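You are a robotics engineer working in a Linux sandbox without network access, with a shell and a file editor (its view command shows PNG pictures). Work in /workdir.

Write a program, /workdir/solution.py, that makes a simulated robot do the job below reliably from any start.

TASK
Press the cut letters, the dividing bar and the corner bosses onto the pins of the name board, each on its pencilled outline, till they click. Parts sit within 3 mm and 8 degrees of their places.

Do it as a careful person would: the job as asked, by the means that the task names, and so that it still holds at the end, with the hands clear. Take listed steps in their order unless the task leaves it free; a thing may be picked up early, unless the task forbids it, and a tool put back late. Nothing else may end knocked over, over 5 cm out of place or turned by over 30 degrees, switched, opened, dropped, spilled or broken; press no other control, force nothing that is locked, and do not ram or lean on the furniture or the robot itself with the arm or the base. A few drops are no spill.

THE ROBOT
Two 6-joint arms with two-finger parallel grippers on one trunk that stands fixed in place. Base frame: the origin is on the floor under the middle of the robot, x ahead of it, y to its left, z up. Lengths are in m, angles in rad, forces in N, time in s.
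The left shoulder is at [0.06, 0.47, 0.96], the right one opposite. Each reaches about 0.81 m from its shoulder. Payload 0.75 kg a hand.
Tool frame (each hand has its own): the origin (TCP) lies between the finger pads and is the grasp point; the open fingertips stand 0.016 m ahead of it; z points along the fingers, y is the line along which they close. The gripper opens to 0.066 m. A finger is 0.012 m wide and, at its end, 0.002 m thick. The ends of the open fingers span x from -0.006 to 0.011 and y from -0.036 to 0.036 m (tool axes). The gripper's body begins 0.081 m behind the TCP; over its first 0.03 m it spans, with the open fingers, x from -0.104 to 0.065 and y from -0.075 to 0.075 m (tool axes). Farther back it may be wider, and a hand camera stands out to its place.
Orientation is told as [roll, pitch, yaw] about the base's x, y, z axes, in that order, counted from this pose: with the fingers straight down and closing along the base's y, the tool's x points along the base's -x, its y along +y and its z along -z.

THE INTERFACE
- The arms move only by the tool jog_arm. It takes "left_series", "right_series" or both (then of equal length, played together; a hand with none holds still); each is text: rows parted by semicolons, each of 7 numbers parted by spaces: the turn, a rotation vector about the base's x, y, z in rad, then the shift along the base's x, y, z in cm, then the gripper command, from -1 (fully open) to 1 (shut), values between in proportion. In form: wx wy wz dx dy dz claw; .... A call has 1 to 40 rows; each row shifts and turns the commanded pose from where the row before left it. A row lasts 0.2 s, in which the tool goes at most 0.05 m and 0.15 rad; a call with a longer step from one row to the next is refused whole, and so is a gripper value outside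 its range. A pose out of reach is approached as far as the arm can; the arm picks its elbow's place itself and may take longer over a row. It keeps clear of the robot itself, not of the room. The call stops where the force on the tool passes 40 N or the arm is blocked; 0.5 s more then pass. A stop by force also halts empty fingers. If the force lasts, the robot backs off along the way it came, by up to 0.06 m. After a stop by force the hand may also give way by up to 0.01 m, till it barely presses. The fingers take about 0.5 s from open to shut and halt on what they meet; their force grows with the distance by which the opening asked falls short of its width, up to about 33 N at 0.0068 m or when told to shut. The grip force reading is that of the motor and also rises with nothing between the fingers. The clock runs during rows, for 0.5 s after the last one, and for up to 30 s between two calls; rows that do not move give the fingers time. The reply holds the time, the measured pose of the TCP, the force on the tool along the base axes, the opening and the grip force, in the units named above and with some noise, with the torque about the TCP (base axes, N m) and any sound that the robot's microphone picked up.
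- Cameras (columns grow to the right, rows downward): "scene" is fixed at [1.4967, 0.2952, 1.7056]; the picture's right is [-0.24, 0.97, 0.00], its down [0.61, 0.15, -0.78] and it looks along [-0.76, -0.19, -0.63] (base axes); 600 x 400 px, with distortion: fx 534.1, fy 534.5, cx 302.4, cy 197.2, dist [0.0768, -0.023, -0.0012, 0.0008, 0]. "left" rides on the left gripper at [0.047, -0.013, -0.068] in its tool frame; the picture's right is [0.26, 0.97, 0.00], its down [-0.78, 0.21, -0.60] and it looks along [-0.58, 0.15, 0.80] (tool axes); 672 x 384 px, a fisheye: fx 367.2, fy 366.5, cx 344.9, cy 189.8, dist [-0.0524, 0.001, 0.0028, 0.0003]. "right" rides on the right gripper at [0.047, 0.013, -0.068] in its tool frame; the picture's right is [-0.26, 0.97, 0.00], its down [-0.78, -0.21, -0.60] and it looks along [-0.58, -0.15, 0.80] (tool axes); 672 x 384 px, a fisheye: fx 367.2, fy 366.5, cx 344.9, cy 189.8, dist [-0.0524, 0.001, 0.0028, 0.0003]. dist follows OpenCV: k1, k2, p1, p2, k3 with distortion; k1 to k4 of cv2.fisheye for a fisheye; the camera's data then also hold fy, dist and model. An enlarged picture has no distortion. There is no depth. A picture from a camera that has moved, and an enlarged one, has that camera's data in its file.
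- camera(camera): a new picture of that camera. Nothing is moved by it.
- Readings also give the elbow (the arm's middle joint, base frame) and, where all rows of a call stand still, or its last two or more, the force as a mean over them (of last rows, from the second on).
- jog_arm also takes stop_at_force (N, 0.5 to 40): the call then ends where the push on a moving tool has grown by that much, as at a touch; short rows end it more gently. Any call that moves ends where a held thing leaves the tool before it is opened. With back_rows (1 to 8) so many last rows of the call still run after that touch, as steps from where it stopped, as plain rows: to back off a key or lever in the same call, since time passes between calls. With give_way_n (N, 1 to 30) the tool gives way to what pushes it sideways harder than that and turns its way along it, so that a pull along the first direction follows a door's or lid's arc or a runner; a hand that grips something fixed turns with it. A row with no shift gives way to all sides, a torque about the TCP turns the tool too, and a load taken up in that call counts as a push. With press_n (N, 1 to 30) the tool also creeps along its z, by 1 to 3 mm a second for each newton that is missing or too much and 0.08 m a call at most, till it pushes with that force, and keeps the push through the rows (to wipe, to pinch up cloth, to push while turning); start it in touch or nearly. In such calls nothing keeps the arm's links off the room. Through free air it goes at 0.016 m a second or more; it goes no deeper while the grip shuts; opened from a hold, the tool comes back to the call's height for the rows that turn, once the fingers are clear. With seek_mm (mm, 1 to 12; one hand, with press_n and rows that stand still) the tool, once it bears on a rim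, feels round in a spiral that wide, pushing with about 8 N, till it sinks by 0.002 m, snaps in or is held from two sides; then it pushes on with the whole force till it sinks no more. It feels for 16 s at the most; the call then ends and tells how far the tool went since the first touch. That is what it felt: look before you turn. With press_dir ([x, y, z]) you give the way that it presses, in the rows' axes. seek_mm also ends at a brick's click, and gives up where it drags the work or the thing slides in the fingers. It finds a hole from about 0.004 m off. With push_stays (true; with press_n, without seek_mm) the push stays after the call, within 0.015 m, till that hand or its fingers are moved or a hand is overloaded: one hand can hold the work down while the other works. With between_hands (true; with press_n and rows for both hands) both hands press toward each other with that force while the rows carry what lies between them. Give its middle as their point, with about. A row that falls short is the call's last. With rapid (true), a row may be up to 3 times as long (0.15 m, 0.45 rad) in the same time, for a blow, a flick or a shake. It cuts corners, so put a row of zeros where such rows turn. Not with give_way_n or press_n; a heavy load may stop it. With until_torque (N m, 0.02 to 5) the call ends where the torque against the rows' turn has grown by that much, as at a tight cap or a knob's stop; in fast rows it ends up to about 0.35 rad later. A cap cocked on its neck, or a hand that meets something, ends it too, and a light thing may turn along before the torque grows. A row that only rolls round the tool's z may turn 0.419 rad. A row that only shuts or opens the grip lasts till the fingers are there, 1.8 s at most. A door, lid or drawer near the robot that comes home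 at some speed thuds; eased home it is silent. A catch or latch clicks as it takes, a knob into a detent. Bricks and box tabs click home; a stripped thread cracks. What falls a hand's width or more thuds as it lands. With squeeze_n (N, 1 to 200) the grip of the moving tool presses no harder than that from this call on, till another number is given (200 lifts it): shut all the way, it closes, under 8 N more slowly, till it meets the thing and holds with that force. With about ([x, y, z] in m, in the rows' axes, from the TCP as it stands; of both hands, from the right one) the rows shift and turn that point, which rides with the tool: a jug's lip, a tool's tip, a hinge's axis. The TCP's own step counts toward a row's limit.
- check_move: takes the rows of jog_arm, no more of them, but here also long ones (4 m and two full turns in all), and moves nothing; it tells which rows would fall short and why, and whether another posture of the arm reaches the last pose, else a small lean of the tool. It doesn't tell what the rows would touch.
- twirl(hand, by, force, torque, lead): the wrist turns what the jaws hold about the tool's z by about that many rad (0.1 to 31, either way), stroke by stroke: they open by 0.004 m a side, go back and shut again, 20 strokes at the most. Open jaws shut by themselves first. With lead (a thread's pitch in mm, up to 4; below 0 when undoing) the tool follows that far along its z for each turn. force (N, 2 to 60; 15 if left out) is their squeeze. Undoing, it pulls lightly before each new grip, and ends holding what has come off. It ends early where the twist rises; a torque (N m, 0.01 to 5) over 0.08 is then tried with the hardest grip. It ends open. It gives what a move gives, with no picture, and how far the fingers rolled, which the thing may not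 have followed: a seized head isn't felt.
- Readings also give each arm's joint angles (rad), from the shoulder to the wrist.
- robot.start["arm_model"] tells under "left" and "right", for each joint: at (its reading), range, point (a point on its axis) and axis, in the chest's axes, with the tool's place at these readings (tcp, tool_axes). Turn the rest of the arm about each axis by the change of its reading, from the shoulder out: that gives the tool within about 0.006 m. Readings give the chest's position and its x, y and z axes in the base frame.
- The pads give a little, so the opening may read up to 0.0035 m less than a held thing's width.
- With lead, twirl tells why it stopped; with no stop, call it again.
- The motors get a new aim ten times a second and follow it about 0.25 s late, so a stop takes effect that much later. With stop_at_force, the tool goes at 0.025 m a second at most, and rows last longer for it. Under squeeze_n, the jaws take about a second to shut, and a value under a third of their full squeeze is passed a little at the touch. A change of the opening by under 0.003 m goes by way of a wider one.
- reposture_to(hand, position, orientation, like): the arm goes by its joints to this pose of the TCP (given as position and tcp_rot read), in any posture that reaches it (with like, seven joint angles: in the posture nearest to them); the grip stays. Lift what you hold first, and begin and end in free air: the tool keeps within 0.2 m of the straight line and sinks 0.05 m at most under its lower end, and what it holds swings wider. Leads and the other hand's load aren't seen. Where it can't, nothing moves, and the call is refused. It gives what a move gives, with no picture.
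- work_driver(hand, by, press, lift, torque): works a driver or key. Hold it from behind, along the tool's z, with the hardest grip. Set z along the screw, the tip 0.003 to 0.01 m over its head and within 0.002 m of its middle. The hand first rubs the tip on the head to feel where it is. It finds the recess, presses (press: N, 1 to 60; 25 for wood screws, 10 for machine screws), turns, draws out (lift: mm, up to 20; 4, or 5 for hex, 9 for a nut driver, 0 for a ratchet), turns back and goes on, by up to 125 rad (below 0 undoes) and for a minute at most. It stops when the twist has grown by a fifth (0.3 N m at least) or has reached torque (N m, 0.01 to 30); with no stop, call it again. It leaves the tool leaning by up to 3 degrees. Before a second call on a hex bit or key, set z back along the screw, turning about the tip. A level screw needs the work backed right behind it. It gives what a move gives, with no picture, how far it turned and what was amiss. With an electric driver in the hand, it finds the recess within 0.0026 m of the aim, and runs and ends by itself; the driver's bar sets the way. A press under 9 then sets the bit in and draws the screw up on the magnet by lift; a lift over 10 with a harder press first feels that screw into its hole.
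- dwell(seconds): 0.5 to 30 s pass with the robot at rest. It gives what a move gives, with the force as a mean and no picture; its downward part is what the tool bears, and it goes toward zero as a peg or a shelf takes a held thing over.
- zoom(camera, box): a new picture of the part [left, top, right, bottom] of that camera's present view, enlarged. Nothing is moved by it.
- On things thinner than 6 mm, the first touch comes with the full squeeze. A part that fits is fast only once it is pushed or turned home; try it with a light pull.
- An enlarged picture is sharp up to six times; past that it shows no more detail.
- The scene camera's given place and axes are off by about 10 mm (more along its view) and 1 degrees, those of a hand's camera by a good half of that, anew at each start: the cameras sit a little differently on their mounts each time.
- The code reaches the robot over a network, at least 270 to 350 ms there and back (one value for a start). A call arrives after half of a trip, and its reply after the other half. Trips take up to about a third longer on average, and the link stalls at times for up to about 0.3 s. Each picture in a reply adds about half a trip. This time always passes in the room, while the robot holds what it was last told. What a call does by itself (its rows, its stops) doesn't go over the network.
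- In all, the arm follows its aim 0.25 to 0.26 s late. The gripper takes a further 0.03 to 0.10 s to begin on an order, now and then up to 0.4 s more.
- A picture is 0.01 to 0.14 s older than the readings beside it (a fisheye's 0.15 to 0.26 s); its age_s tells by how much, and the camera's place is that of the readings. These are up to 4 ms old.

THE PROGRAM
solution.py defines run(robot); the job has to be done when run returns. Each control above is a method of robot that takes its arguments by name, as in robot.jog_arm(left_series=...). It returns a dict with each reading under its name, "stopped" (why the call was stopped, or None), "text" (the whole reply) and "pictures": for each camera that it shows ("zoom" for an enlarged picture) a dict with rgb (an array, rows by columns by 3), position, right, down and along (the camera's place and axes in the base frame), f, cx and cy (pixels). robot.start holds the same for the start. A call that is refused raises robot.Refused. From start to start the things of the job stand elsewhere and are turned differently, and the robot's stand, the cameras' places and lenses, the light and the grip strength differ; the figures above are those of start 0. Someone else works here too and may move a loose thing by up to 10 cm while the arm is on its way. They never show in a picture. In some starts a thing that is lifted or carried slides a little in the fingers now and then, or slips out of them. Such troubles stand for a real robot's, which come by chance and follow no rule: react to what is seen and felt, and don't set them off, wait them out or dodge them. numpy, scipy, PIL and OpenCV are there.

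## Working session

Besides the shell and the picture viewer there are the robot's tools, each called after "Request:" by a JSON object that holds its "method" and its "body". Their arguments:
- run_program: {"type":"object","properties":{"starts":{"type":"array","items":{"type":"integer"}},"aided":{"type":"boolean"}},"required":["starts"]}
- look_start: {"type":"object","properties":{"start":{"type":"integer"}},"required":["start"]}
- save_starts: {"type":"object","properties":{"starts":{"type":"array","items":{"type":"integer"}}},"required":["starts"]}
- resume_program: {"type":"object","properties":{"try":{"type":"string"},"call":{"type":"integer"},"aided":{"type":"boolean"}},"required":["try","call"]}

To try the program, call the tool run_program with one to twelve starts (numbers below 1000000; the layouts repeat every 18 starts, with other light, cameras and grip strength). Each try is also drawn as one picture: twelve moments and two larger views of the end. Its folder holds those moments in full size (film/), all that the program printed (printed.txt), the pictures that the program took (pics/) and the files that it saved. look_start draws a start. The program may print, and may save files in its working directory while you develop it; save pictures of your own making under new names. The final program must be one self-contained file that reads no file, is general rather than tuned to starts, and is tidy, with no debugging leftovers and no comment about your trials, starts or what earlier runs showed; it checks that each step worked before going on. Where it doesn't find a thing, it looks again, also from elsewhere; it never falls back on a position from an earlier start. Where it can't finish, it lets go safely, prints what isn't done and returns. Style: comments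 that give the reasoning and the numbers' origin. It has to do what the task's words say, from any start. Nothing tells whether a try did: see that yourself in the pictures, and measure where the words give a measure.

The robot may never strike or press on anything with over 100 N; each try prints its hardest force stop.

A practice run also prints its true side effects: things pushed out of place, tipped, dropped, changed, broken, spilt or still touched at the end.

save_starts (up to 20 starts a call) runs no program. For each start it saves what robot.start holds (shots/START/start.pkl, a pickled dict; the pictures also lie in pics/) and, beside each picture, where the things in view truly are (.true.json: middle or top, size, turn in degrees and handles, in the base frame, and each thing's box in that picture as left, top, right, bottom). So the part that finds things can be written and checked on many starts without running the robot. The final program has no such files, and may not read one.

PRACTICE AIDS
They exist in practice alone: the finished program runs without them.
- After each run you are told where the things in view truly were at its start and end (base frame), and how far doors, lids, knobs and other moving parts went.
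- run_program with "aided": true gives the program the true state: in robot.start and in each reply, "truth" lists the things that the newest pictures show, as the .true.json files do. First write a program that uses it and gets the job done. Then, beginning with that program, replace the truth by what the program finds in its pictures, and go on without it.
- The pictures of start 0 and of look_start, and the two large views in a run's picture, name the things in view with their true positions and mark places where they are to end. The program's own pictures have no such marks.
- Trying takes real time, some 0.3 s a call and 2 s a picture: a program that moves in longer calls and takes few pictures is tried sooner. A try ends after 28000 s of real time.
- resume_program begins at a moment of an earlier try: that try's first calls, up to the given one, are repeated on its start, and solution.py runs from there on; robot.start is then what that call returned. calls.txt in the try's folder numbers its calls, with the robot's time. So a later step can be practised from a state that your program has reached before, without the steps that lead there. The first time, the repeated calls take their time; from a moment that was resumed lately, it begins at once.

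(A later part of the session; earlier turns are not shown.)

```bash
cd /workdir && awk '$1>=914 && $1<=1170' runs/016_start21/trace.txt | cut -c1-175 | head -150
```

```text
  914  carry_out ===== left bar cost 0.1 place 8 from [ 315.16 -149.44  742.11] to [0. 0. 0.] lean 30 real 1420
  919   take 
  932      pic 60
  932       search [3, 6] 0.82 339 [-2.74  3.34 -0.61 -0.84  0.82 -1.21]
  938      settled 3 [-1.26 -0.21 -0.34] sag [ -3.  21.  26.  -9. -15.   4.] F [-4.2 13.8  2.4]
  944      settled 4 [0.98 0.87 1.36] sag [-3. 26. 16. -6. -1. -0.] F [  4.8 -15.2  -4.6]
  945     opening 10.9 of 12.0 held-grip [0.19 0.14 0.28 0.26 1.63 1.15]
  945   carry_to 
  956      settled 1 [-0.1   0.8  -0.88] sag [-2. 30.  1.  0.  0. -6.] F [ 1.  -1.4  2.2]
  956   thread_on 
  956    line_up 
  956       pic 61
  956        fit [3, 6] 0.60 220 [-5.25 -1.25 -0.46 -2.55 -2.93 -0.72]
  956        fit [0, 1, 2, 6] 0.53 1255 [-0.12  0.01  0.06  0.12  0.48 -0.25]
  956        search [0, 1, 2, 6] 0.53 1255 [-0.12  0.01  0.06  0.13  0.48 -0.25]
  956        fit [0, 1, 2, 6] 0.53 1255 [-0.12  0.01  0.06  0.12  0.48 -0.25]
  956       REL [-5.29 -1.14 -0.14 -2.36 -2.46 24.27] q [ 0.88  0.85  1.24 -0.46  1.4  -0.64]
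  961       settled 3 [ 0.43 -0.32  1.02] sag [-2. 31.  3. -1. -1. -4.] F [-7.7  7.8  1.1]
  962       settled 1 [-0.81  1.01  0.67] sag [-2. 35.  3. -1.  0. -4.] F [0.7 0.2 1.2]
  963       c [ 0.07  0.18 -0.11 -1.13 -0.84 15.  ] drop 0.9 lag [-0.6 15.2 -3.7 -0.5  2.3 -3.9] F [-1.8  1.3  1.6]
  964       c [ 0.17  0.13 -0.06 -0.3  -0.18 13.72] drop 0.9 lag [-1.  14.9 -1.4  0.4 -1.3 -4.4] F [ 2.7 -4.1  1.1]
  965       c [ 0.19  0.11 -0.14  0.09 -0.07 13.22] drop 0.9 lag [-1.3 13.1  0.3  0.5 -2.5 -7.1] F [ 1.7 -2.5  0.1]
  966       c [ 0.26  0.1  -0.09  0.26  0.08 12.94] drop 0.9 lag [ -2.   11.6   0.9   1.3  -1.2 -10.4] F [ 2.1 -2.5  1.3]
  968       c [-0.05 -0.02  0.29  0.38 -0.15 12.54] drop 0.9 lag [-2.1 10.7  1.4 -0.2 -0.2 -4.1] F [-4.   4.8  2.1]
  969       c [-0.12  0.06  0.22  0.28 -0.51 11.81] drop 0.9 lag [-3.7  9.6  2.1  0.6 -1.9 -1.7] F [ 1.9 -3.4  2.5]
  970       c [-0.08  0.06  0.2   0.36 -0.41 11.53] drop 0.2 lag [-5.4  9.6  1.9  1.6 -2.3 -0. ] F [ 2.6 -1.6  1.9]
  971       c [-0.05 -0.13 -0.05 -0.15  0.36 11.23] drop 0.0 lag [-3.8 11.   1.2  0.  -1.   1.1] F [-5.8  6.   1. ]
  972       c [-0.04 -0.14 -0.04 -0.24  0.37 11.24] drop 0.0 lag [-2.6 11.4  0.8 -0.5  0.2  1.6] F [-4.6  6.4  2.2]
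  973       c [-0.02 -0.14 -0.15 -0.25  0.25 11.24] drop 0.0 lag [-1.4 11.6  0.9 -1.5  0.5  0.5] F [-6.   6.2  1.6]
  974       c [-0.02 -0.14 -0.15 -0.24  0.16 11.24] drop 0.0 lag [-0.1 11.7  1.1 -2.8  0.4 -0.3] F [-2.5  2.8  2. ]
  975       c [ 0.03 -0.14 -0.2  -0.24  0.18 11.12] drop 0.0 lag [ 1.  12.2  0.9 -3.9  0.7 -2.2] F [-1.3  1.3  3.8]
  976       c [ 0.15 -0.01 -0.06 -0.25  0.31 10.96] drop 0.0 lag [ 1.1 12.2  1.1 -2.2  0.3 -4.2] F [-5.5  5.7  2.2]
  977       c [ 0.19 -0.01  0.12  0.73 -0.18 10.67] drop 0.0 lag [-0.9 12.7  1.2 -1.   0.7 -4.8] F [-5.3  5.4  2. ]
  977       pic 62
  977        fit [3, 6] 0.82 290 [-2.06 -2.9   0.69 -4.48 -0.39  0.4 ]
  977        fit [0, 1, 2, 6] 0.49 1008 [-0.12  0.01 -0.    0.12 -0.3   0.08]
  977        search [0, 1, 2, 6] 0.49 1009 [-0.12  0.01 -0.    0.12 -0.3   0.08]
  977        fit [0, 1, 2, 6] 0.49 1009 [-0.12  0.01 -0.    0.12 -0.3   0.08]
  977       REL [-1.84 -3.08  0.85 -2.71 -0.82 10.59] q [ 0.85  0.9   1.2  -0.4   1.43 -0.72]
  981       c [-1.84 -2.92  0.77 -3.71 -1.14 10.44] drop 0.0 lag [ 0.5 14.  -0.3 -3.2 -0.5  0.3] F [-1.7  2.8  1.2]
  982       c [-1.39 -2.79  0.66 -3.2  -0.65 10.23] drop 0.0 lag [-0.1 14.2 -0.6 -0.4 -0.8 -1.4] F [-2.2  1.9  0.5]
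  983       c [-1.3  -2.78  0.69 -2.72 -0.79 10.14] drop 0.0 lag [ 0.5 14.4 -0.8 -1.5 -2.2  3.6] F [-1.9  2.6  0.8]
  984       c [-1.01 -2.62  0.73 -2.61 -0.31  9.91] drop 0.0 lag [ 0.6 14.3 -0.6  1.2 -3.6  6.2] F [-0.9 -0.1  0.3]
  985       c [-0.8  -2.69  0.54 -2.31  0.   10.13] drop 0.0 lag [ 2.3 14.5 -1.4 -0.2 -2.3  8.2] F [-3.   2.7  1.8]
  986       c [-0.49 -2.56  0.23 -1.98 -0.16  9.66] drop 0.0 lag [ 2.7 15.3 -1.7 -0.3 -4.4  6. ] F [ 4.6 -6.5  1.4]
  988       c [-0.18 -2.32  0.37 -1.82  0.24  9.35] drop 0.0 lag [ 2.8 15.2 -1.3  2.6 -6.1  9. ] F [ 4.1 -7.   1.3]
  988       c [ 0.07 -2.27 -0.   -1.42  0.06  9.45] drop 0.0 lag [ 4.2 15.1 -1.6  0.9 -6.7  7.1] F [-0.7 -0.4  1.7]
  990       c [ 0.48 -2.46 -0.06  1.54 -0.6  10.05] drop 0.0 lag [ 1.8 14.3 -0.2 -3.3 -3.2  3.9] F [-2.   2.4  0.8]
  991       c [ 0.99 -2.42 -0.18  2.17  0.22  9.86] drop 0.0 lag [ 0.5 15.   0.9 -4.4  1.  -1.5] F [-5.   4.6  1.6]
  992       c [ 1.22 -2.1  -0.22  1.67  0.43  9.43] drop 0.0 lag [-0.6 15.   2.7 -3.4  0.9 -5.9] F [ 1.  -1.7  0.6]
  993       c [ 1.31 -1.89  0.06  1.33  0.66  9.08] drop 0.0 lag [-1.5 15.3  4.  -2.4  2.6 -5.4] F [-2.4  2.   2.4]
  994       c [ 1.31 -1.8   0.15  1.19  0.55  9.  ] drop 0.0 lag [-2.2 15.4  5.  -2.6  5.3 -4.4] F [-4.8  6.3  1.7]
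  995       c [ 1.11 -1.36  0.16 -1.45 -1.04 10.47] drop 0.0 lag [-2.2 16.1 -3.7 -0.3  9.9 -4.5] F [-7.1  7.2  2.1]
  995       pic 63
  995        fit [3, 6] 0.81 297 [ 4.05  0.37  0.33 -2.81  0.54 -2.19]
  995        fit [0, 1, 2, 6] 0.49 1000 [-0.08  0.02 -0.13 -0.51 -0.76 -0.03]
  995        search [0, 1, 2, 6] 0.49 999 [-0.08  0.02 -0.13 -0.51 -0.76 -0.03]
  995        fit [0, 1, 2, 6] 0.49 1000 [-0.08  0.02 -0.13 -0.51 -0.76 -0.03]
  995       REL [ 5.23 -1.08  0.71 -4.01 -0.97  7.92] q [ 0.82  0.9   1.18 -0.36  1.44 -0.78]
  999       c [ 5.1  -0.77  0.64 -5.43 -1.37  7.04] drop 0.0 lag [-3.7 17.8 -5.4  5.5  3.2 -5.5] F [ 1.8 -2.8  1.4]
 1000       c [ 4.83 -0.97  0.57 -4.54 -1.89  6.63] drop 0.0 lag [-4.4 17.2 -3.7  4.5 -1.7 -3.8] F [-0.6 -1.1 -0.4]
 1001       c [ 4.9  -1.18  0.41 -3.62 -2.08  6.61] drop 0.0 lag [-6.2 18.1 -5.8  6.1 -1.3 -7.7] F [ 1.2 -0.3  0.9]
 1002       c [ 4.76 -1.48  0.47 -2.68 -1.95  6.63] drop 0.0 lag [-7.  17.5 -5.   6.2 -2.4 -5.6] F [ 3.1 -3.3  1.8]
 1004       c [ 4.72 -1.69  0.35 -2.25 -1.72  6.59] drop 0.0 lag [-7.6 17.6 -5.6  7.4 -3.2 -7.1] F [ 4.2 -4.9  1.9]
 1004       c [ 4.28 -2.36  0.16 -1.56 -1.31  6.15] drop 0.0 lag [-4.4 18.3 -3.6  0.1 -4.7 -1.3] F [ 4.7 -5.1  1.8]
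 1006       c [ 4.42 -2.44  0.23 -0.98 -0.6   5.49] drop 0.0 lag [-6.5 18.8 -3.4  5.3 -6.2 -3.7] F [ 5.6 -5.3  1.4]
 1007       c [ 4.39 -2.66  0.07 -0.68 -0.38  5.66] drop 0.0 lag [-7.2 18.9 -4.5  7.  -5.  -7.2] F [ 2.6 -1.6  1.7]
 1008       c [ 3.9  -3.33 -0.25 -0.39 -0.21  5.97] drop 0.0 lag [-3.3 19.  -3.8 -1.2 -3.8 -4.9] F [ 3.  -1.3  2. ]
 1009       c [ 3.89 -3.33 -0.18 -0.28 -0.1   5.98] drop 0.0 lag [ -4.2  18.6  -4.1   1.1  -4.  -10.3] F [ 2.9 -1.4  2.1]
 1010       c [ 3.69 -3.54  0.29 -0.18  0.61  6.38] drop 0.0 lag [-3.8 18.  -4.4  3.  -0.6 -6.5] F [ 2.2 -1.8  2.3]
 1011       c [ 3.63 -3.57  0.37 -0.09  0.67  6.28] drop 0.0 lag [-4.7 17.9 -4.7  7.7  1.8 -5. ] F [ 1.5 -1.5  2.6]
 1012       c [ 3.4  -3.84  0.08  0.07  0.21  6.57] drop 0.0 lag [-3.7 18.  -5.4  5.6  5.  -4.3] F [ 1.9 -2.8  2.5]
 1012       pic 64
 1012        fit [3, 6] 0.81 287 [-2.68  2.16  0.32 -0.47 -0.51  0.48]
 1012        fit [0, 1, 2, 6] 0.47 980 [-0.11  0.02 -0.06 -0.69 -0.61  0.07]
 1012        search [0, 1, 2, 6] 0.47 980 [-0.11  0.01 -0.06 -0.7  -0.61  0.08]
 1012        fit [0, 1, 2, 6] 0.47 980 [-0.11  0.02 -0.06 -0.69 -0.61  0.07]
 1012       REL [ 0.71 -1.9   0.34  0.47 -0.4   6.83] q [ 0.84  0.9   1.2  -0.41  1.45 -0.75]
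 1016      c [ 0.49 -1.7   0.07 -0.49 -1.    5.74] drop 0.9 lag [-3.4 18.8 -4.7 -0.4  2.7 -0.4] F [ 4.8 -3.8  2.3]
 1017      c [ 0.49 -1.69  0.06 -0.5  -0.91  5.53] drop 0.9 lag [-2.2 18.8 -6.7 -3.7  3.1  3.1] F [ 3.5 -4.1  2.9]
 1018      c [ 0.54 -1.69 -0.03 -0.37 -0.86  5.53] drop 0.9 lag [-1.  18.5 -8.9 -7.4  4.4  4.8] F [ 3.8 -4.   4.5]
 1019      c [ 0.61 -1.64 -0.17 -0.19 -0.81  5.43] drop 0.9 lag [ -0.   17.8  -9.9 -11.5   4.7   4.1] F [ 7.9 -9.8  7. ]
 1020      c [ 0.69 -1.61 -0.27  0.35 -0.15  5.82] drop 0.0 lag [  1.1  14.2  -4.1 -15.9   0.3   3.4] F [ 8.8 -9.7  6.4]
 1021      c [ 0.71 -1.61 -0.41  0.55 -0.02  5.82] drop 0.0 lag [  2.7  13.1  -0.9 -21.4  -1.    0.7] F [ 2.6 -2.3  7.6]
 1022      c [ 0.88 -1.41 -0.2   0.66  0.13  5.88] drop 0.0 lag [  1.9  12.4   0.4 -20.8  -0.7  -1.9] F [-0.3  0.8  6.2]
 1023      c [ 1.18 -1.11  0.16  0.79  0.45  5.69] drop 0.0 lag [ -0.8  12.3   1.  -16.4   1.3  -5.1] F [ 3.1 -2.6  8.4]
 1024      c [ 1.28 -1.05  0.27  0.82  0.47  5.72] drop 0.0 lag [ -3.1  12.6   0.5 -12.5   5.3  -6. ] F [0.  1.3 6.1]
 1026      c [ 1.24 -1.03  0.25  0.71  0.33  5.73] drop 0.0 lag [-4.9 12.6  0.6 -9.9  8.1 -5.9] F [-3.6  5.3  4.3]
 1027      c [ 1.11 -0.93  0.51  0.38  0.16  5.73] drop 0.9 lag [-6.8 12.4 -2.1 -6.2 13.9 -2.3] F [-0.2  0.8  5.5]
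 1028      c [ 1.05 -0.93  0.47  0.3   0.02  5.72] drop 0.9 lag [-8.  12.3 -4.2 -4.  17.6 -0.2] F [-2.7  4.7  5.9]
 1029      c [ 0.7  -0.9   0.01 -0.56 -1.13  5.4 ] drop 0.0 lag [-7.5 12.8 -5.1 -6.8 13.2  0.6] F [ 4.6 -5.1 10.7]
 1029      pic 65
 1029       fit [3, 6] 0.83 305 [ 3.13  0.2  -0.6   0.39  0.67 -0.08]
 1029       fit [0, 1, 2, 6] 0.47 1007 [-0.05  0.   -0.08 -0.27 -0.32 -0.11]
 1029       search [0, 1, 2, 6] 0.47 1008 [-0.05  0.   -0.08 -0.27 -0.32 -0.11]
 1029       fit [0, 1, 2, 6] 0.47 1008 [-0.05  0.01 -0.08 -0.27 -0.32 -0.11]
 1029      REL [ 3.87 -0.84 -0.54  0.97 -0.58  5.61] q [ 0.84  0.9   1.21 -0.41  1.43 -0.76]
 1033      c [ 3.66 -0.69 -0.76 -0.23 -0.77  5.56] drop 0.0 lag [-8.3 11.6 -4.  -7.8  9.5 -6.5] F [-1.3  2.7  7.5]
 1034      c [ 3.56 -0.65 -0.69 -0.54 -0.83  5.65] drop 0.0 lag [ -9.1  11.4  -5.   -5.7   8.4 -11.1] F [-3.6  6.6  5.1]
 1035      c [ 3.15 -0.79 -0.53 -1.41 -0.66  5.6 ] drop 0.9 lag [-6.9 11.5 -6.5 -7.1  7.9 -8.8] F [ 4.6 -2.4  6.8]
 1036      c [ 3.16 -0.8  -0.53 -1.42 -0.57  5.61] drop 0.0 lag [ -7.7  11.4  -7.6  -4.2   6.8 -14.8] F [0.9 0.5 7. ]
 1037      c [ 3.11 -0.8  -0.44 -1.53 -0.5   5.61] drop 0.0 lag [ -8.3  11.4  -9.   -1.3   5.8 -18.9] F [ 5.9 -3.2  6.6]
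 1038      c [ 2.5  -1.19 -0.01 -1.47 -0.42  5.52] drop 0.0 lag [-5.8 11.9 -9.  -4.9  4.9 -8.6] F [ 5.5 -3.8  5.8]
 1039      c [ 2.33 -1.27  0.1  -1.4  -0.39  5.4 ] drop 0.0 lag [-6.1 11.6 -9.7 -2.2  2.7 -7.9] F [ 7.5 -6.4  8.3]
 1040      c [ 2.31 -1.36  0.1  -1.26 -0.27  5.49] drop 0.0 lag [ -6.8  11.7 -11.7   1.5   2.4  -9.8] F [ 1.8 -1.8  6.2]
 1040      pic 66
 1040       fit [3, 6] 0.83 284 [-3.28  0.46 -0.1   0.14 -0.55  0.53]
 1040       fit [0, 1, 2, 6] 0.46 1016 [-0.04  0.02  0.   -0.24 -0.6  -0.14]
 1040       search [0, 1, 2, 6] 0.46 1016 [-0.04  0.02  0.   -0.24 -0.6  -0.14]
 1040       fit [0, 1, 2, 6] 0.46 1016 [-0.04  0.02  0.   -0.24 -0.6  -0.14]
 1040      REL [-0.92 -1.03 -0.04 -0.33 -1.2   6.09] q [ 0.85  0.9   1.22 -0.42  1.42 -0.72]
 1044      c [-1.22 -1.25 -0.21 -1.65 -0.84  6.15] drop 0.0 lag [-2.2 10.5 -7.9 -8.8 -0.6 -1.1] F [ 4.  -3.7  7.3]
 1046      c [-1.12 -1.23 -0.34 -1.59 -0.69  6.15] drop 0.0 lag [  0.2  10.3  -7.3 -12.5  -2.9  -0.1] F [ 9.5 -9.1  6.8]
 1047      c [-0.87 -1.19 -0.31 -1.16 -0.25  5.92] drop 0.0 lag [  1.4  10.4  -6.5 -13.9  -3.9  -0. ] F [ 3.9 -4.5  7. ]
 1048      c [-0.56 -1.17 -0.43 -0.77  0.2   6.06] drop 0.0 lag [  3.2  10.2  -5.9 -16.1  -3.5  -2.6] F [ 0.4 -0.9  6.6]
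 1049      c [-0.04 -1.14 -0.06  0.53  1.27  6.48] drop 0.0 lag [  2.3   9.2  -4.3 -13.2   1.5  -3.7] F [-0.3  0.9  5.8]
 1050      c [ 0.07 -1.11 -0.01  0.79  1.33  6.41] drop 0.0 lag [  3.8   9.4  -2.2 -15.    4.7  -2.1] F [ 0.4 -1.2  8.2]
 1051      c [ 0.24 -0.88  0.1   0.85  1.11  6.35] drop 0.0 lag [  3.3   9.2  -0.8 -13.5   7.4  -2.3] F [-3.9  2.   9.1]
 1052      c [ 0.43 -0.74  0.38  1.06 -0.42  6.32] drop 0.0 lag [  0.1  12.7  -6.7 -11.   14.5  -2.4] F [-0.1  0.7  8.1]
 1054      c [ 0.36 -0.73  0.33  0.98 -0.57  6.29] drop 0.0 lag [ -2.1  12.3  -5.9 -11.3  14.3   1.1] F [-2.9  2.7  8.2]
 1055      c [ 0.34 -0.71  0.32  0.8  -0.78  6.2 ] drop 0.0 lag [ -4.6  13.   -7.2 -11.2  15.1   4.1] F [ 2.2 -1.8  9.7]
 1056      c [ 0.33 -0.66  0.24  0.71 -0.91  6.18] drop 0.0 lag [ -7.1  12.7  -7.  -11.3  13.9   6.1] F [-1.1  4.6  8.4]
 1057      c [ 0.37 -0.59  0.14  0.44 -0.74  6.48] drop 0.0 lag [ -9.   11.5  -6.7 -11.1  12.8   6.5] F [ 1.9 -0.1  7.8]
 1058      c [ 0.43 -0.61  0.01  0.38 -0.7   6.38] drop 0.0 lag [-10.4  12.1  -7.7 -11.8  12.5   5.4] F [ 5.6 -3.7  8.1]
 1059      c [ 0.43 -0.6   0.01  0.18 -0.61  6.38] drop 0.0 lag [-11.2  12.2  -8.3 -12.7  11.7   5.1] F [ 6.5 -2.9  9.1]
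 1059      pic 67
 1059       fit [3, 6] 0.84 306 [ 3.12 -0.11  0.24 -0.18  0.51 -0.41]
 1059       fit [0, 1, 2, 6] 0.46 959 [-0.07 -0.02 -0.01  0.16 -0.03 -0.17]
 1059       search [0, 1, 2, 6] 0.46 959 [-0.07 -0.02 -0.01  0.16 -0.03 -0.17]
 1059       fit [0, 1, 2, 6] 0.46 959 [-0.07 -0.02 -0.01  0.16 -0.03 -0.17]
 1059      REL [ 3.52 -0.87  0.23  1.41  0.71  5.73] q [ 0.84  0.9   1.22 -0.41  1.43 -0.74]
 1063      c [ 3.45 -0.75  0.03  0.57  0.54  5.9 ] drop 0.0 lag [-12.1  11.2  -6.6 -10.2  10.8  -0.2] F [ 4.7 -2.   7.7]
 1064      c [ 3.27 -0.8   0.14 -0.06  0.74  5.99] drop 0.0 lag [-12.3  11.5  -8.1  -6.8  12.6  -0.6] F [1.4 2.6 4.7]
 1065      c [ 3.23 -0.81  0.14 -0.34  0.82  5.98] drop 0.9 lag [-13.3  11.7 -10.4  -2.4  15.8  -4.1] F [1.3 2.4 6. ]
 1066      c [ 2.9  -0.93 -0.26 -1.12  0.33  5.88] drop 0.0 lag [-11.5  11.8 -10.9  -4.   13.6  -7.6] F [ 3.2 -0.3  6.4]
 1067      c [ 2.62 -1.11 -0.29 -1.33  0.34  5.81] drop 0.0 lag [ -9.9  11.9 -11.1  -4.4  12.6  -8.3] F [ 4.2 -2.7  9.1]
 1068      c [ 2.46 -1.16 -0.26 -1.39  0.25  5.79] drop 0.0 lag [ -9.3  11.6 -11.6  -2.7  11.4 -10.9] F [ 4.  -3.6  7.9]
 1069      c [ 2.35 -1.24 -0.19 -1.6   0.3   5.68] drop 0.0 lag [ -8.4  12.4 -13.8  -0.4  11.5 -13.1] F [ 3.  -2.5  8.8]
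 1070      c [ 1.99 -1.35 -0.06 -1.7   0.25  5.72] drop 0.0 lag [ -6.5  11.4 -13.1   0.1   8.6 -10.4] F [ 4.8 -3.4  7.2]
 1071      c [ 1.77 -1.57 -0.09 -1.08  1.06  5.67] drop 0.0 lag [ -3.8  11.4 -12.7  -0.5   9.3  -9.2] F [ 3.3 -3.5  6.3]
 1072      c [ 1.68 -1.64 -0.08 -1.04  1.03  5.65] drop 0.0 lag [ -1.7  11.5 -12.8   0.7  10.4  -9.5] F [ 1.4 -2.6  7.6]
 1074      c [ 1.66 -1.66 -0.09 -0.91  0.92  5.64] drop 0.0 lag [ -0.2  11.5 -13.1   2.3  11.4 -11. ] F [ 0.8 -3.   7.7]
 1074      c [ 1.65 -1.65 -0.09 -0.91  0.83  5.64] drop 0.0 lag [  1.4  11.6 -13.8   4.3  12.6 -12.9] F [ 0.2 -3.7  7.3]
 1076      c [ 1.13 -1.79  0.21 -0.5  -0.22  5.64] drop 0.0 lag [  3.4  11.4 -13.3   1.1  11.3  -4.8] F [ 0.8 -4.8  7.3]
 1077      c [ 1.07 -1.83  0.21 -0.28 -0.36  5.62] drop 0.0 lag [  3.5  11.2 -13.5   0.6  10.1  -0.8] F [ 0.2 -3.6  7.6]
 1078      c [ 1.06 -1.9   0.16 -0.12 -0.44  5.52] drop 0.0 lag [  3.6  11.8 -14.4  -0.4   9.9   2.2] F [ 1.5 -4.1  7.1]
 1079      c [ 1.07 -1.91  0.17 -0.37  0.25  5.51] drop 0.0 lag [  4.6  11.7 -14.4  -0.4  10.3   5.7] F [-0.3 -3.   8.4]
 1080      c [ 1.14 -1.9  -0.06 -0.15  0.09  5.39] drop 0.0 lag [  5.4  11.5 -13.6  -1.4   9.7   5.2] F [ 3.  -6.2  9.5]
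 1081      c [ 1.25 -1.91 -0.32 -0.64 -0.04  5.37] drop 0.0 lag [  7.1  10.8 -12.7  -3.2   7.4   1.5] F [ 1.4 -5.9 11. ]
 1082      c [ 1.36 -1.86 -0.43 -0.43 -0.36  5.47] drop 0.0 lag [  8.1  11.  -13.5  -5.5   6.7  -4.7] F [-1.4 -2.   9.2]
```

```bash
cd /workdir/dev && cat show.py && python3 show.py 016 2 21:60-63
```

```text
import sys,pickle,glob
from sol import *;from vz import *
def load(run,start):return pickle.load(open(glob.glob('../runs/%03d_start%s'%(int(run),start))[0]+'/D.pkl','rb'))
def picture(l):
    T=l['told'];return Picture(dict(rgb=cv2.imdecode(l['jpg'],1),f=l['f'],cx=l['centre'][0],cy=l['centre'][1],right=T[:3,0],down=T[:3,1],along=T[:3,2],position=T[:3,3]))
if __name__=='__main__':
    ims=[];lab=[];n=int(sys.argv[2])
    for spec in sys.argv[3:]:
        st,sel=spec.split(':');L=load(sys.argv[1],st)
        for i in eval('np.r_[%s]'%sel.replace('-',':')):
            if i>=len(L):break
            l=L[i];E=[moved(e,T) for e,T in l['fits']]
            ims.append(overlay(picture(l),np.vstack(E) if E else np.zeros((0,7)),np.eye(4)));lab.append('%s:%d t%s'%(st,i,l['tag']))
    grid(ims,'../v/a.png',n,1900//n if n>2 else 900*(3-n),labels=lab)
```

View /workdir/v/a.png

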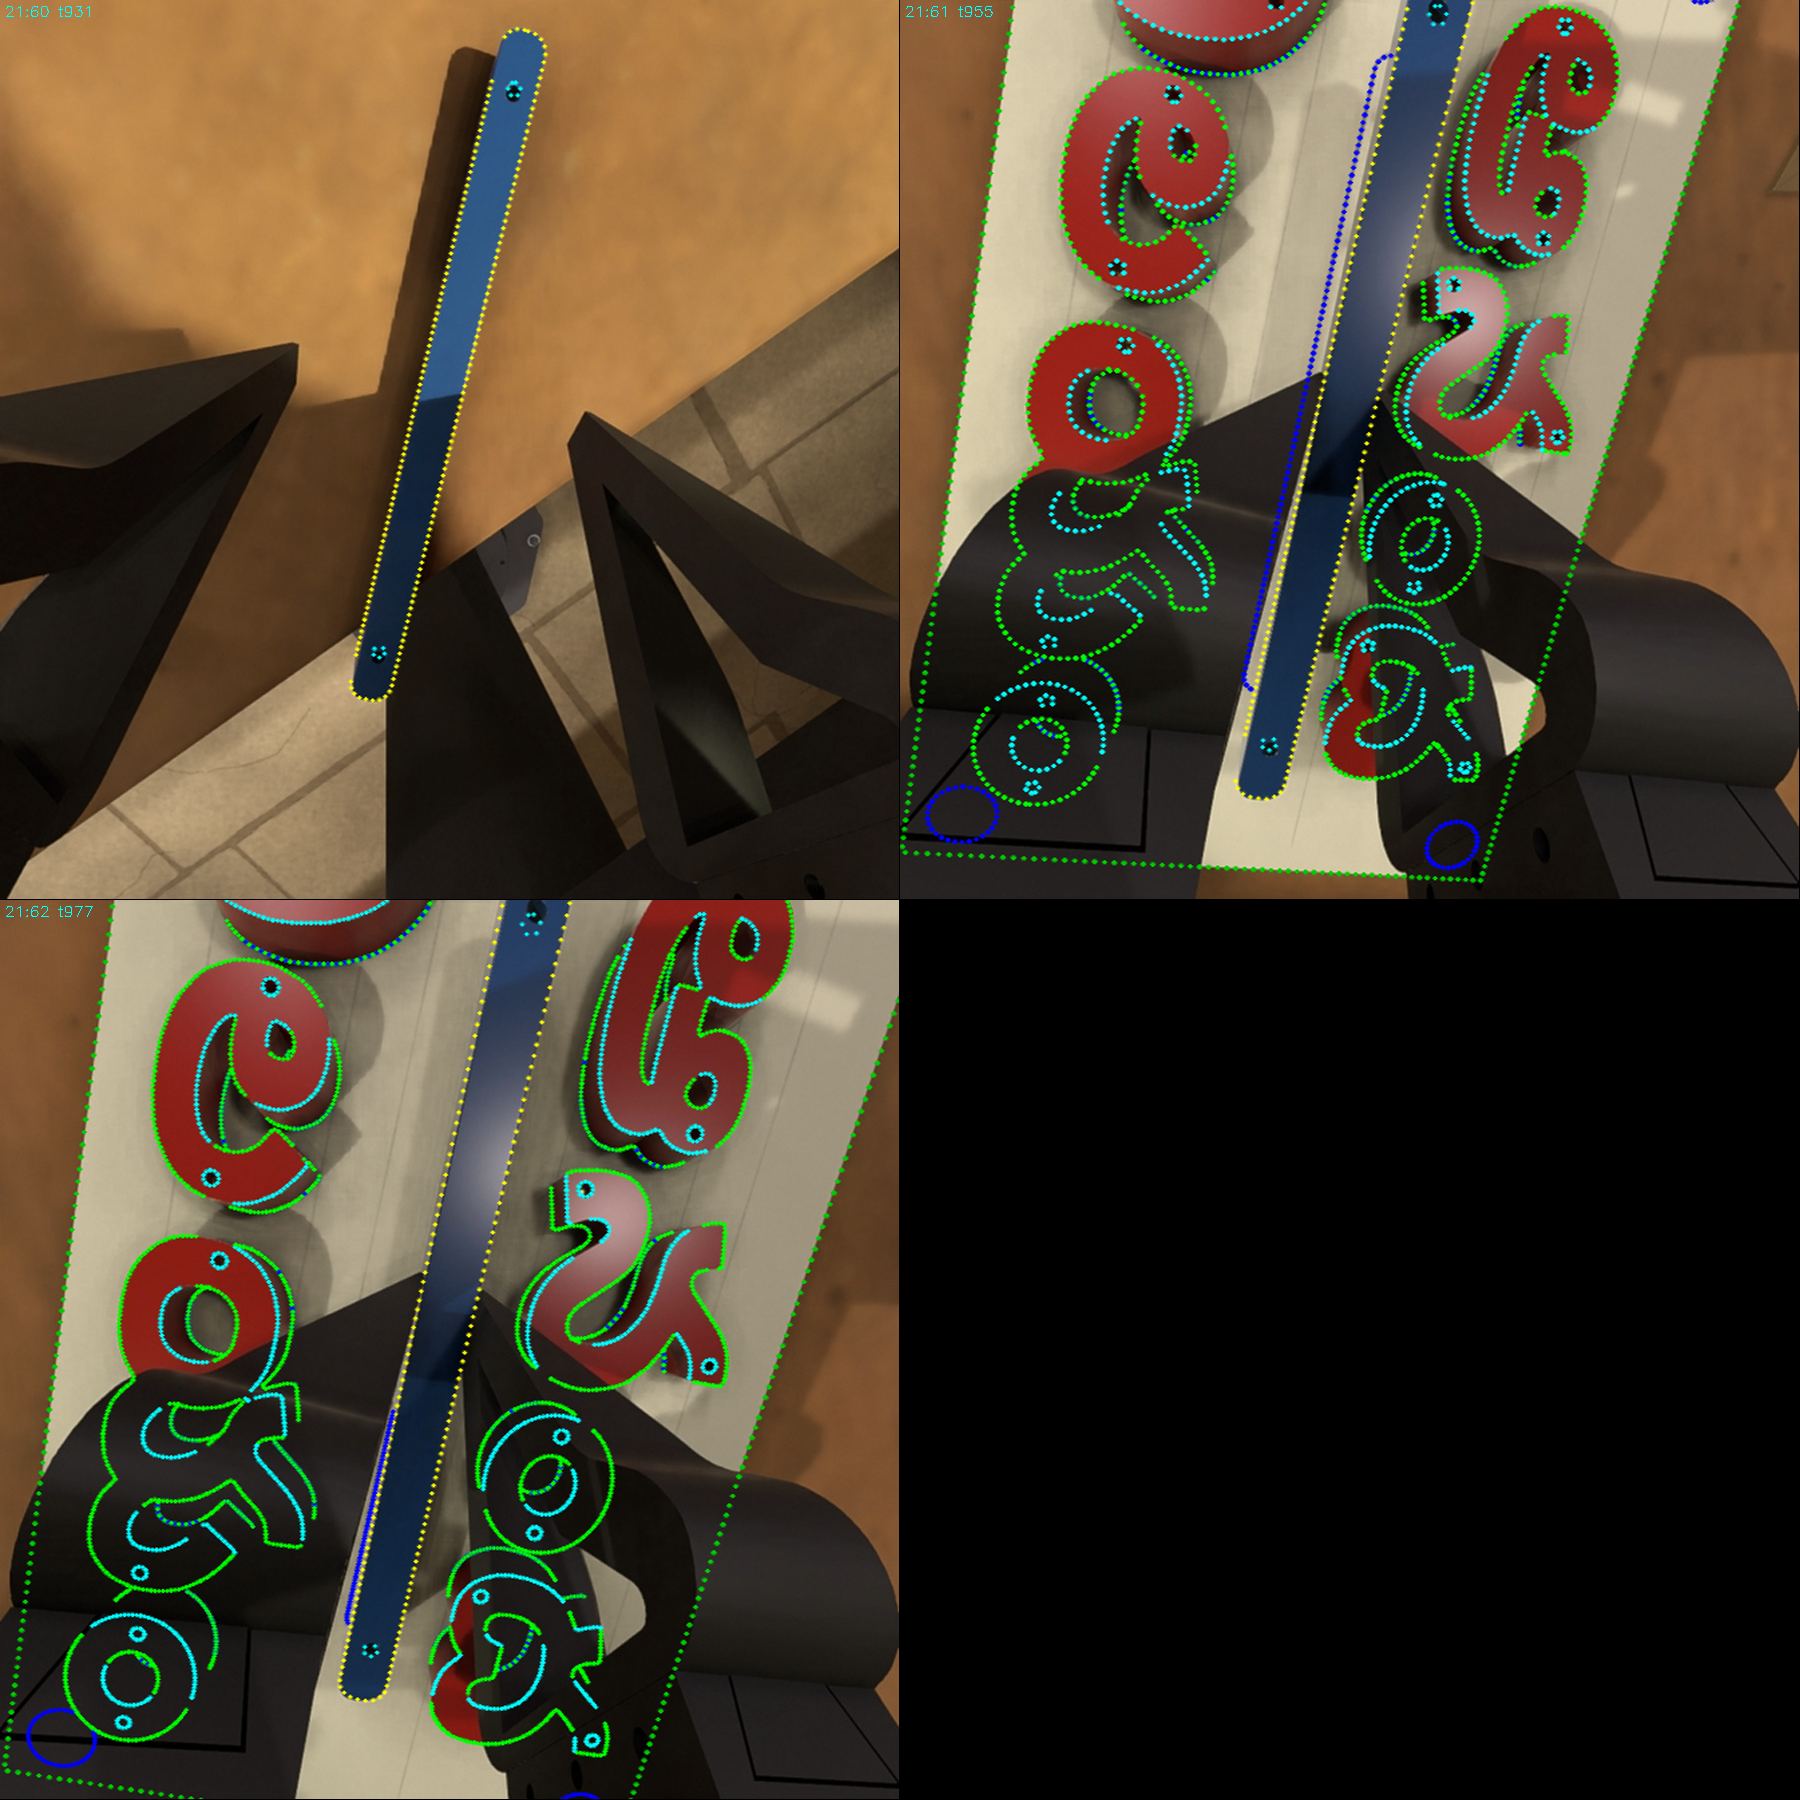

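```bash
cd /workdir && grep -n "=====.*bar" runs/016_start24/trace.txt runs/016_start28/trace.txt | cut -c1-170; n=$(grep -n "=====.*bar.*place 8" runs/016_start24/trace.txt | head -1 | cut -d: -f1); tail -n +$n runs/016_start24/trace.txt | grep -v "search\|fit \[0" | head -120 | cut -c1-150
```

```text
runs/016_start24/trace.txt:727: 1276  carry_out ===== right bar cost 5.7 place None from [ 508.06 -284.79  741.35] to [226.43 -95.3  -12.  ] lean 24 real 1823
runs/016_start24/trace.txt:742: 1324  carry_out ===== left bar cost 0.6 place 8 from [ 404.9  -134.01  741.34] to [0. 0. 0.] lean 35 real 1851
runs/016_start24/trace.txt:829: 1427  carry_out ===== left bar cost 19.9 place 8 from [470.45 103.94 747.32] to [0. 0. 0.] lean 10 real 1959
runs/016_start24/trace.txt:843: 1474  carry_out ===== left bar cost 43.1 place 8 from [468.17 103.9  743.75] to [0. 0. 0.] lean 30 real 2010
runs/016_start28/trace.txt:795: 1552  carry_out ===== right bar cost 5.2 place None from [ 461.9  -236.28  742.01] to [269.44 -48.88 -12.  ] lean 30 real 2014
runs/016_start28/trace.txt:810: 1598  carry_out ===== left bar cost 0.1 place 8 from [373.99 -90.5  742.19] to [0. 0. 0.] lean 24 real 2041
runs/016_start28/trace.txt:912: 1719  carry_out ===== left bar cost 43.1 place 8 from [426.58 176.8  745.85] to [0. 0. 0.] lean 10 real 2166
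runs/016_start28/trace.txt:926: 1763  carry_out ===== left bar cost 39.4 place 8 from [428.21 176.71 747.74] to [0. 0. 0.] lean 10 real 2207
runs/016_start28/trace.txt:940: 1806  carry_out ===== left bar cost 43.1 place 8 from [425.73 176.53 743.97] to [0. 0. 0.] lean 24 real 2251
runs/016_start28/trace.txt:1046: 1920  carry_out ===== left bar cost 10.3 place 8 from [430.41 181.33 750.35] to [0. 0. 0.] lean 10 real 2393
runs/016_start28/trace.txt:1062: 1966  carry_out ===== left bar cost 7.4 place 8 from [428.   184.23 749.85] to [0. 0. 0.] lean 10 real 2438
 1324  carry_out ===== left bar cost 0.6 place 8 from [ 404.9  -134.01  741.34] to [0. 0. 0.] lean 35 real 1851
 1330   take 
 1336      pic 70
 1342      settled 3 [ 0.63 -0.54  0.35] sag [ -3.  51. -64. -41.  77.  44.] F [ 3.  -4.1 -3.4]
 1348      settled 4 [-0.55 -0.78  0.77] sag [ -2.  33. -51. -36.  65.  39.] F [-2.7  5.3  2.5]
 1349     opening 10.8 of 12.0 held-grip [-0.39 -0.32  0.1   0.76 -1.28  1.2 ]
 1349   carry_to 
 1357      settled 1 [ 0.76 -1.69 -3.1 ] sag [  6.  17. -23. -71.  19.  75.] F [-8.9  3.9  3. ]
 1357   thread_on 
 1357    line_up 
 1357       pic 71
 1357        fit [3, 6] 0.70 189 [-7.    0.49  0.27  1.37 -1.91 -6.73]
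 1357       REL [-6.58  0.96  0.6  -0.27 -2.51 20.79] q [0.53 0.72 1.51 0.82 0.66 1.6 ]
 1362       settled 3 [-0.61  0.39 -0.17] sag [  3.  22. -28. -94.  19. 101.] F [ 8.8 -6.4 -4.9]
 1363       settled 1 [-0.11 -0.56 -1.91] sag [  3.  18. -28. -92.  19. 100.] F [1.8 0.6 2.8]
 1364       c [ 0.08 -0.02  0.2  -0.8  -0.02 16.63] drop 0.9 lag [  3.8  -4.4 -26.9 -93.3  10.5 103.1] F [ 1.2 -0.1  2.7]
 1365       c [-0.02  0.43 -0.09 -2.13 -1.19 13.26] drop 0.9 lag [   2.9   -3.1  -22.7 -100.3   10.6  105.7] F [-5.7  2.7  1.3]
 1366       c [ 0.02  0.37 -0.24 -1.71 -1.36 12.78] drop 0.9 lag [  2.3  -4.4 -20.  -98.7  12.3 100.4] F [-4.8  1.6  2.6]
 1367       c [-0.03  0.18 -0.19 -1.1  -1.36 12.23] drop 0.8 lag [  1.5  -5.2 -16.8 -92.3  13.1  93.3] F [-5.7  4.1  2.7]
 1368       c [-0.18  0.28 -0.2  -1.28 -1.72 10.41] drop 0.5 lag [  1.2  -3.9 -14.7 -94.1  15.6  93.1] F [-7.6  5.2  2.6]
 1369       c [-0.13  0.26 -0.11 -0.34 -0.23 10.11] drop 0.0 lag [  1.   -1.5 -19.1 -98.9  17.8  97.8] F [-9.   5.4  2. ]
 1370       c [ 0.12 -0.13  0.2   1.18  1.59 10.78] drop 0.0 lag [  0.8  -0.2 -21.1 -88.3  13.   89.8] F [ 1.1 -0.1  1.8]
 1371       c [ 0.11 -0.04  0.2   0.92  1.52 10.47] drop 0.0 lag [  2.8   0.  -21.1 -91.1   6.1  92.1] F [ 0.  -0.4  0.2]
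 1372       c [-0.44  0.14  0.24  0.11 -0.35  9.54] drop 0.0 lag [  4.2   0.1 -19.9 -97.    5.9 102.2] F [-2.7  0.5 -0.5]
 1373       c [-0.06 -0.08 -0.37  0.93 -0.39 10.38] drop 0.0 lag [  3.9  -0.4 -19.3 -85.7   8.2  86. ] F [-0.3 -0.2  0.9]
 1374       c [-0.7   0.1   0.09 -0.64 -0.82  9.46] drop 0.0 lag [  3.6   0.3 -19.8 -94.9  11.9 100.3] F [-4.9  1.7  1.3]
 1375       c [-0.45 -0.06 -0.25 -0.02 -0.46  9.88] drop 0.0 lag [  1.9   0.  -19.4 -88.   16.5  90.5] F [-2.2  1.5  2.3]
 1376       c [-0.48  0.12  0.11 -0.45  0.18  9.43] drop 0.0 lag [  2.3   0.4 -20.3 -95.8  16.   99.9] F [-2.7  2.8  2.1]
 1377       c [-0.53  0.16  0.17 -0.19  0.03  9.32] drop 0.0 lag [  1.8   0.8 -21.1 -97.5  17.4 105.6] F [-4.9  4.3  1.9]
 1377       pic 72
 1377        fit [3, 6] 0.70 187 [ 0.05 -0.64  0.22 -0.18 -0.01 -0.12]
 1377       REL [-0.47 -0.49  0.44 -0.06 -0.08  9.61] q [0.55 0.72 1.58 0.92 0.53 1.43]
 1379      c [-0.14 -0.26  0.12 -0.6   0.02  8.99] drop 0.3 lag [  1.8   1.  -21.4 -99.   16.6 105.1] F [-3.3  2.5  1.1]
 1380      c [ 0.03 -0.38 -0.22  0.25 -0.17  9.33] drop 0.3 lag [  1.    0.2 -20.9 -93.1  18.9  96.2] F [-2.5  1.8  2.5]
 1381      c [ 0.06 -0.31 -0.24  0.1  -0.15  9.2 ] drop 0.3 lag [  1.1   0.1 -21.8 -95.1  20.7  94.4] F [-3.8  2.6  1.9]
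 1382      c [ 0.33 -0.32  0.11  0.28  1.23  9.31] drop 0.3 lag [  1.8  -0.3 -22.3 -95.6  15.   94.3] F [-0.9  1.6  1.6]
 1383      c [ 0.28 -0.27  0.22  0.17  1.26  9.01] drop 0.3 lag [  2.3   0.1 -23.2 -96.8   9.8  96.7] F [-3.1  1.2  1.3]
 1384      c [ 0.28 -0.24  0.2   0.14  1.07  8.81] drop 0.3 lag [  2.5   0.2 -23.3 -95.9   5.2  96.9] F [0.7 0.4 1.8]
 1385      c [-0.27 -0.13  0.36 -0.37 -0.39  8.38] drop 0.9 lag [  1.9  -0.9 -23.3 -99.7   9.4 109.1] F [-1.5  0.3  1. ]
 1386      c [-0.12 -0.06 -0.05  0.48 -1.58  7.97] drop 0.9 lag [  3.8  -2.7 -20.6 -97.7  10.1 107. ] F [-0.7  0.9  1.9]
 1387      c [-0.12 -0.05 -0.05  0.47 -1.59  7.78] drop 0.9 lag [  4.9  -4.4 -18.8 -97.   11.2 107.7] F [-3.   2.6  1.7]
 1388      c [-0.1  -0.01 -0.14  0.44 -1.61  7.67] drop 0.9 lag [  6.   -6.1 -17.4 -97.8  13.2 108.4] F [-5.7  3.9  2.9]
 1389      c [-0.21  0.09 -0.03 -0.54 -1.02  5.65] drop 0.9 lag [  5.1  -3.8 -16.7 -97.1  14.1 107.9] F [-8.2  5.1  2.7]
 1390      c [-0.16  0.1  -0.09 -0.66  0.06  4.75] drop 0.9 lag [  3.3  -3.  -17.9 -97.5  17.4 106.3] F [-7.6  4.3  2.6]
 1391      c [-0.14  0.13 -0.09 -0.35  0.26  3.84] drop 0.9 lag [  2.3  -2.7 -18.9 -99.1  19.1 105.8] F [-8.4  4.7  3. ]
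 1392      c [-0.06  0.12 -0.26 -0.23  0.45  3.93] drop 0.9 lag [   0.8   -4.   -20.2 -100.7   22.7  102.3] F [-5.5  3.2  3. ]
 1393      c [0.36 0.07 0.09 1.14 1.5  4.04] drop 0.9 lag [   3.3   -5.1  -21.1 -101.3   13.6  101.7] F [-0.6  2.1  2.3]
 1394      c [0.03 0.08 0.03 0.95 0.54 3.36] drop 0.9 lag [   3.6   -3.7  -23.2 -101.1   15.5  103. ] F [-5.   3.5  2. ]
 1395      c [-0.05  0.11  0.04  0.97  0.28  2.76] drop 0.9 lag [   4.6   -2.6  -25.7 -101.1   15.3  104.8] F [-4.7  3.   3.9]
 1396      c [-0.01  0.03  0.    0.89  0.63  2.77] drop 0.9 lag [  4.6  -2.6 -27.5 -97.5  15.2 101.7] F [-1.9  0.2  1.8]
 1397      c [-0.03 -0.1  -0.12  0.74  0.4   2.52] drop 0.9 lag [  3.9  -2.2 -28.4 -90.3  16.2  93.2] F [ 3.5 -2.6  2. ]
 1397      pic 73
 1397       fit [3, 6] 0.71 190 [-0.05  0.16  0.06  0.05 -0.    0.02]
 1397      REL [-0.15  0.03 -0.08  1.32  0.02  2.74] q [0.55 0.73 1.57 0.92 0.52 1.42]
 1397     threaded True
 1401     p [-0.02  0.13  0.23 -0.75 -0.4  -0.87] F [-1.2  0.8 10.1] op 10.8
 1402     p [ 0.08  0.28  0.08 -0.86 -0.47 -1.  ] F [-0.4 -1.3  9.8] op 10.8
 1403     p [ 0.28  0.57 -0.18 -1.26 -0.68 -1.05] F [ 2.1 -2.4 12.5] op 10.8
 1404     p [ 0.52  0.71 -0.51 -1.54 -0.7  -1.18] F [ 1.  -3.1 13. ] op 10.8
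 1405     p [ 0.72  0.9  -0.8  -1.86 -0.82 -1.52] F [ 4.9 -5.2 15.8] op 10.8
 1406     p [ 0.92  1.09 -1.2  -1.95 -1.53 -1.87] F [ 4.5 -6.3 15. ] op 10.8
 1407     p [ 1.32  1.36 -1.37 -1.86 -1.68 -2.04] F [ 12.3 -12.1  14.3] op 10.8
 1408     p [  0.87   2.57  -1.85  -6.81  -5.49 -10.2 ] F [ 6.1 -7.9 14.9] op 10.9
 1409     p [  0.93   2.73  -1.9   -7.29  -5.59 -10.32] F [ 5.  -6.4 16.6] op 10.9
 1410     p [  1.01   2.88  -2.09  -7.62  -5.41 -10.66] F [  7.8 -10.5  18.8] op 11.1
 1411     p [  1.34   3.11  -2.52  -8.14  -5.46 -10.9 ] F [  8.9 -11.8  22.7] op 11.2
 1412     p [  0.99   2.7   -2.29  -7.92  -5.64 -10.7 ] F [ 0.  -2.4 13.9] op 11.2
 1413     p [  0.13   2.09  -1.5   -7.51  -5.85 -10.47] F [-3.3  2.6  8.9] op 11.0
 1413   release 
 1417   inspect 
 1418      pic 74
 1418       fit [3, 6] 0.87 363 [ 0.73 -0.04 -0.83 -6.1  -5.02  1.02]
 1418     FINAL [ 0.75  0.01  0.05 -0.07  0.19  0.89]
 1418   !! carry_out the bar lies 0.3 mm beside its pins and 0.9 mm high, with no click
 1418  make_safe 
 1418   release 
 1422  scene 
 1427  take_stock 
 1427    stock [('bar', 470, 104, 747, 95), ('ya', 547, 370, 740, 80), ('boss', 602, 370, 741, 0), ('boss', 686, 375, 741, 0), ('boss', 529, -114, 741
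 1427    pic 75
 1427  carry_out ===== left bar cost 19.9 place 8 from [470.45 103.94 747.32] to [0. 0. 0.] lean 10 real 1959
 1427   take 
 1452      pic 76
 1458      settled 3 [-1.32 -0.28  0.08] sag [  1.  46. -55. -24.  58.  22.] F [-4.5  3.5 -3.5]
 1464      settled 4 [-2.    0.62 -5.46] sag [ -1.  14. -52. -24.  47.  23.] F [-9.2  8.7 11.2]
 1464    !! take the fingers did not get down beside the bar
 1464   !! carry_out the fingers did not get down beside the bar
 1464  make_safe 
 1464   release 
 1468  scene 
 1474  take_stock 
 1474    stock [('bar', 468, 104, 744, 95), ('ya', 547, 370, 740, 80), ('boss', 602, 370, 741, 0), ('boss', 686, 375, 741, 0), ('boss', 529, -114, 741
 1474    pic 77
 1474  carry_out ===== left bar cost 43.1 place 8 from [468.17 103.9  743.75] to [0. 0. 0.] lean 30 real 2010
 1474   take 
 1500      pic 78
 1506      settled 3 [-2.7   0.52 -0.35] sag [  6.  15. -26. -66.  24.  67.] F [-9.   3.9  3. ]
 1511      settled 4 [-4.63  1.79 -6.63] sag [  2. -20. -29. -59.  21.  64.] F [ 0.3  2.4 20.4]
 1511    !! take the fingers did not get down beside the bar
 1511   !! carry_out the fingers did not get down beside the bar
 1511  make_safe 
 1511   release 
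 1515    !! release the left arm fell short
 1515   !! make_safe the left arm fell short
```

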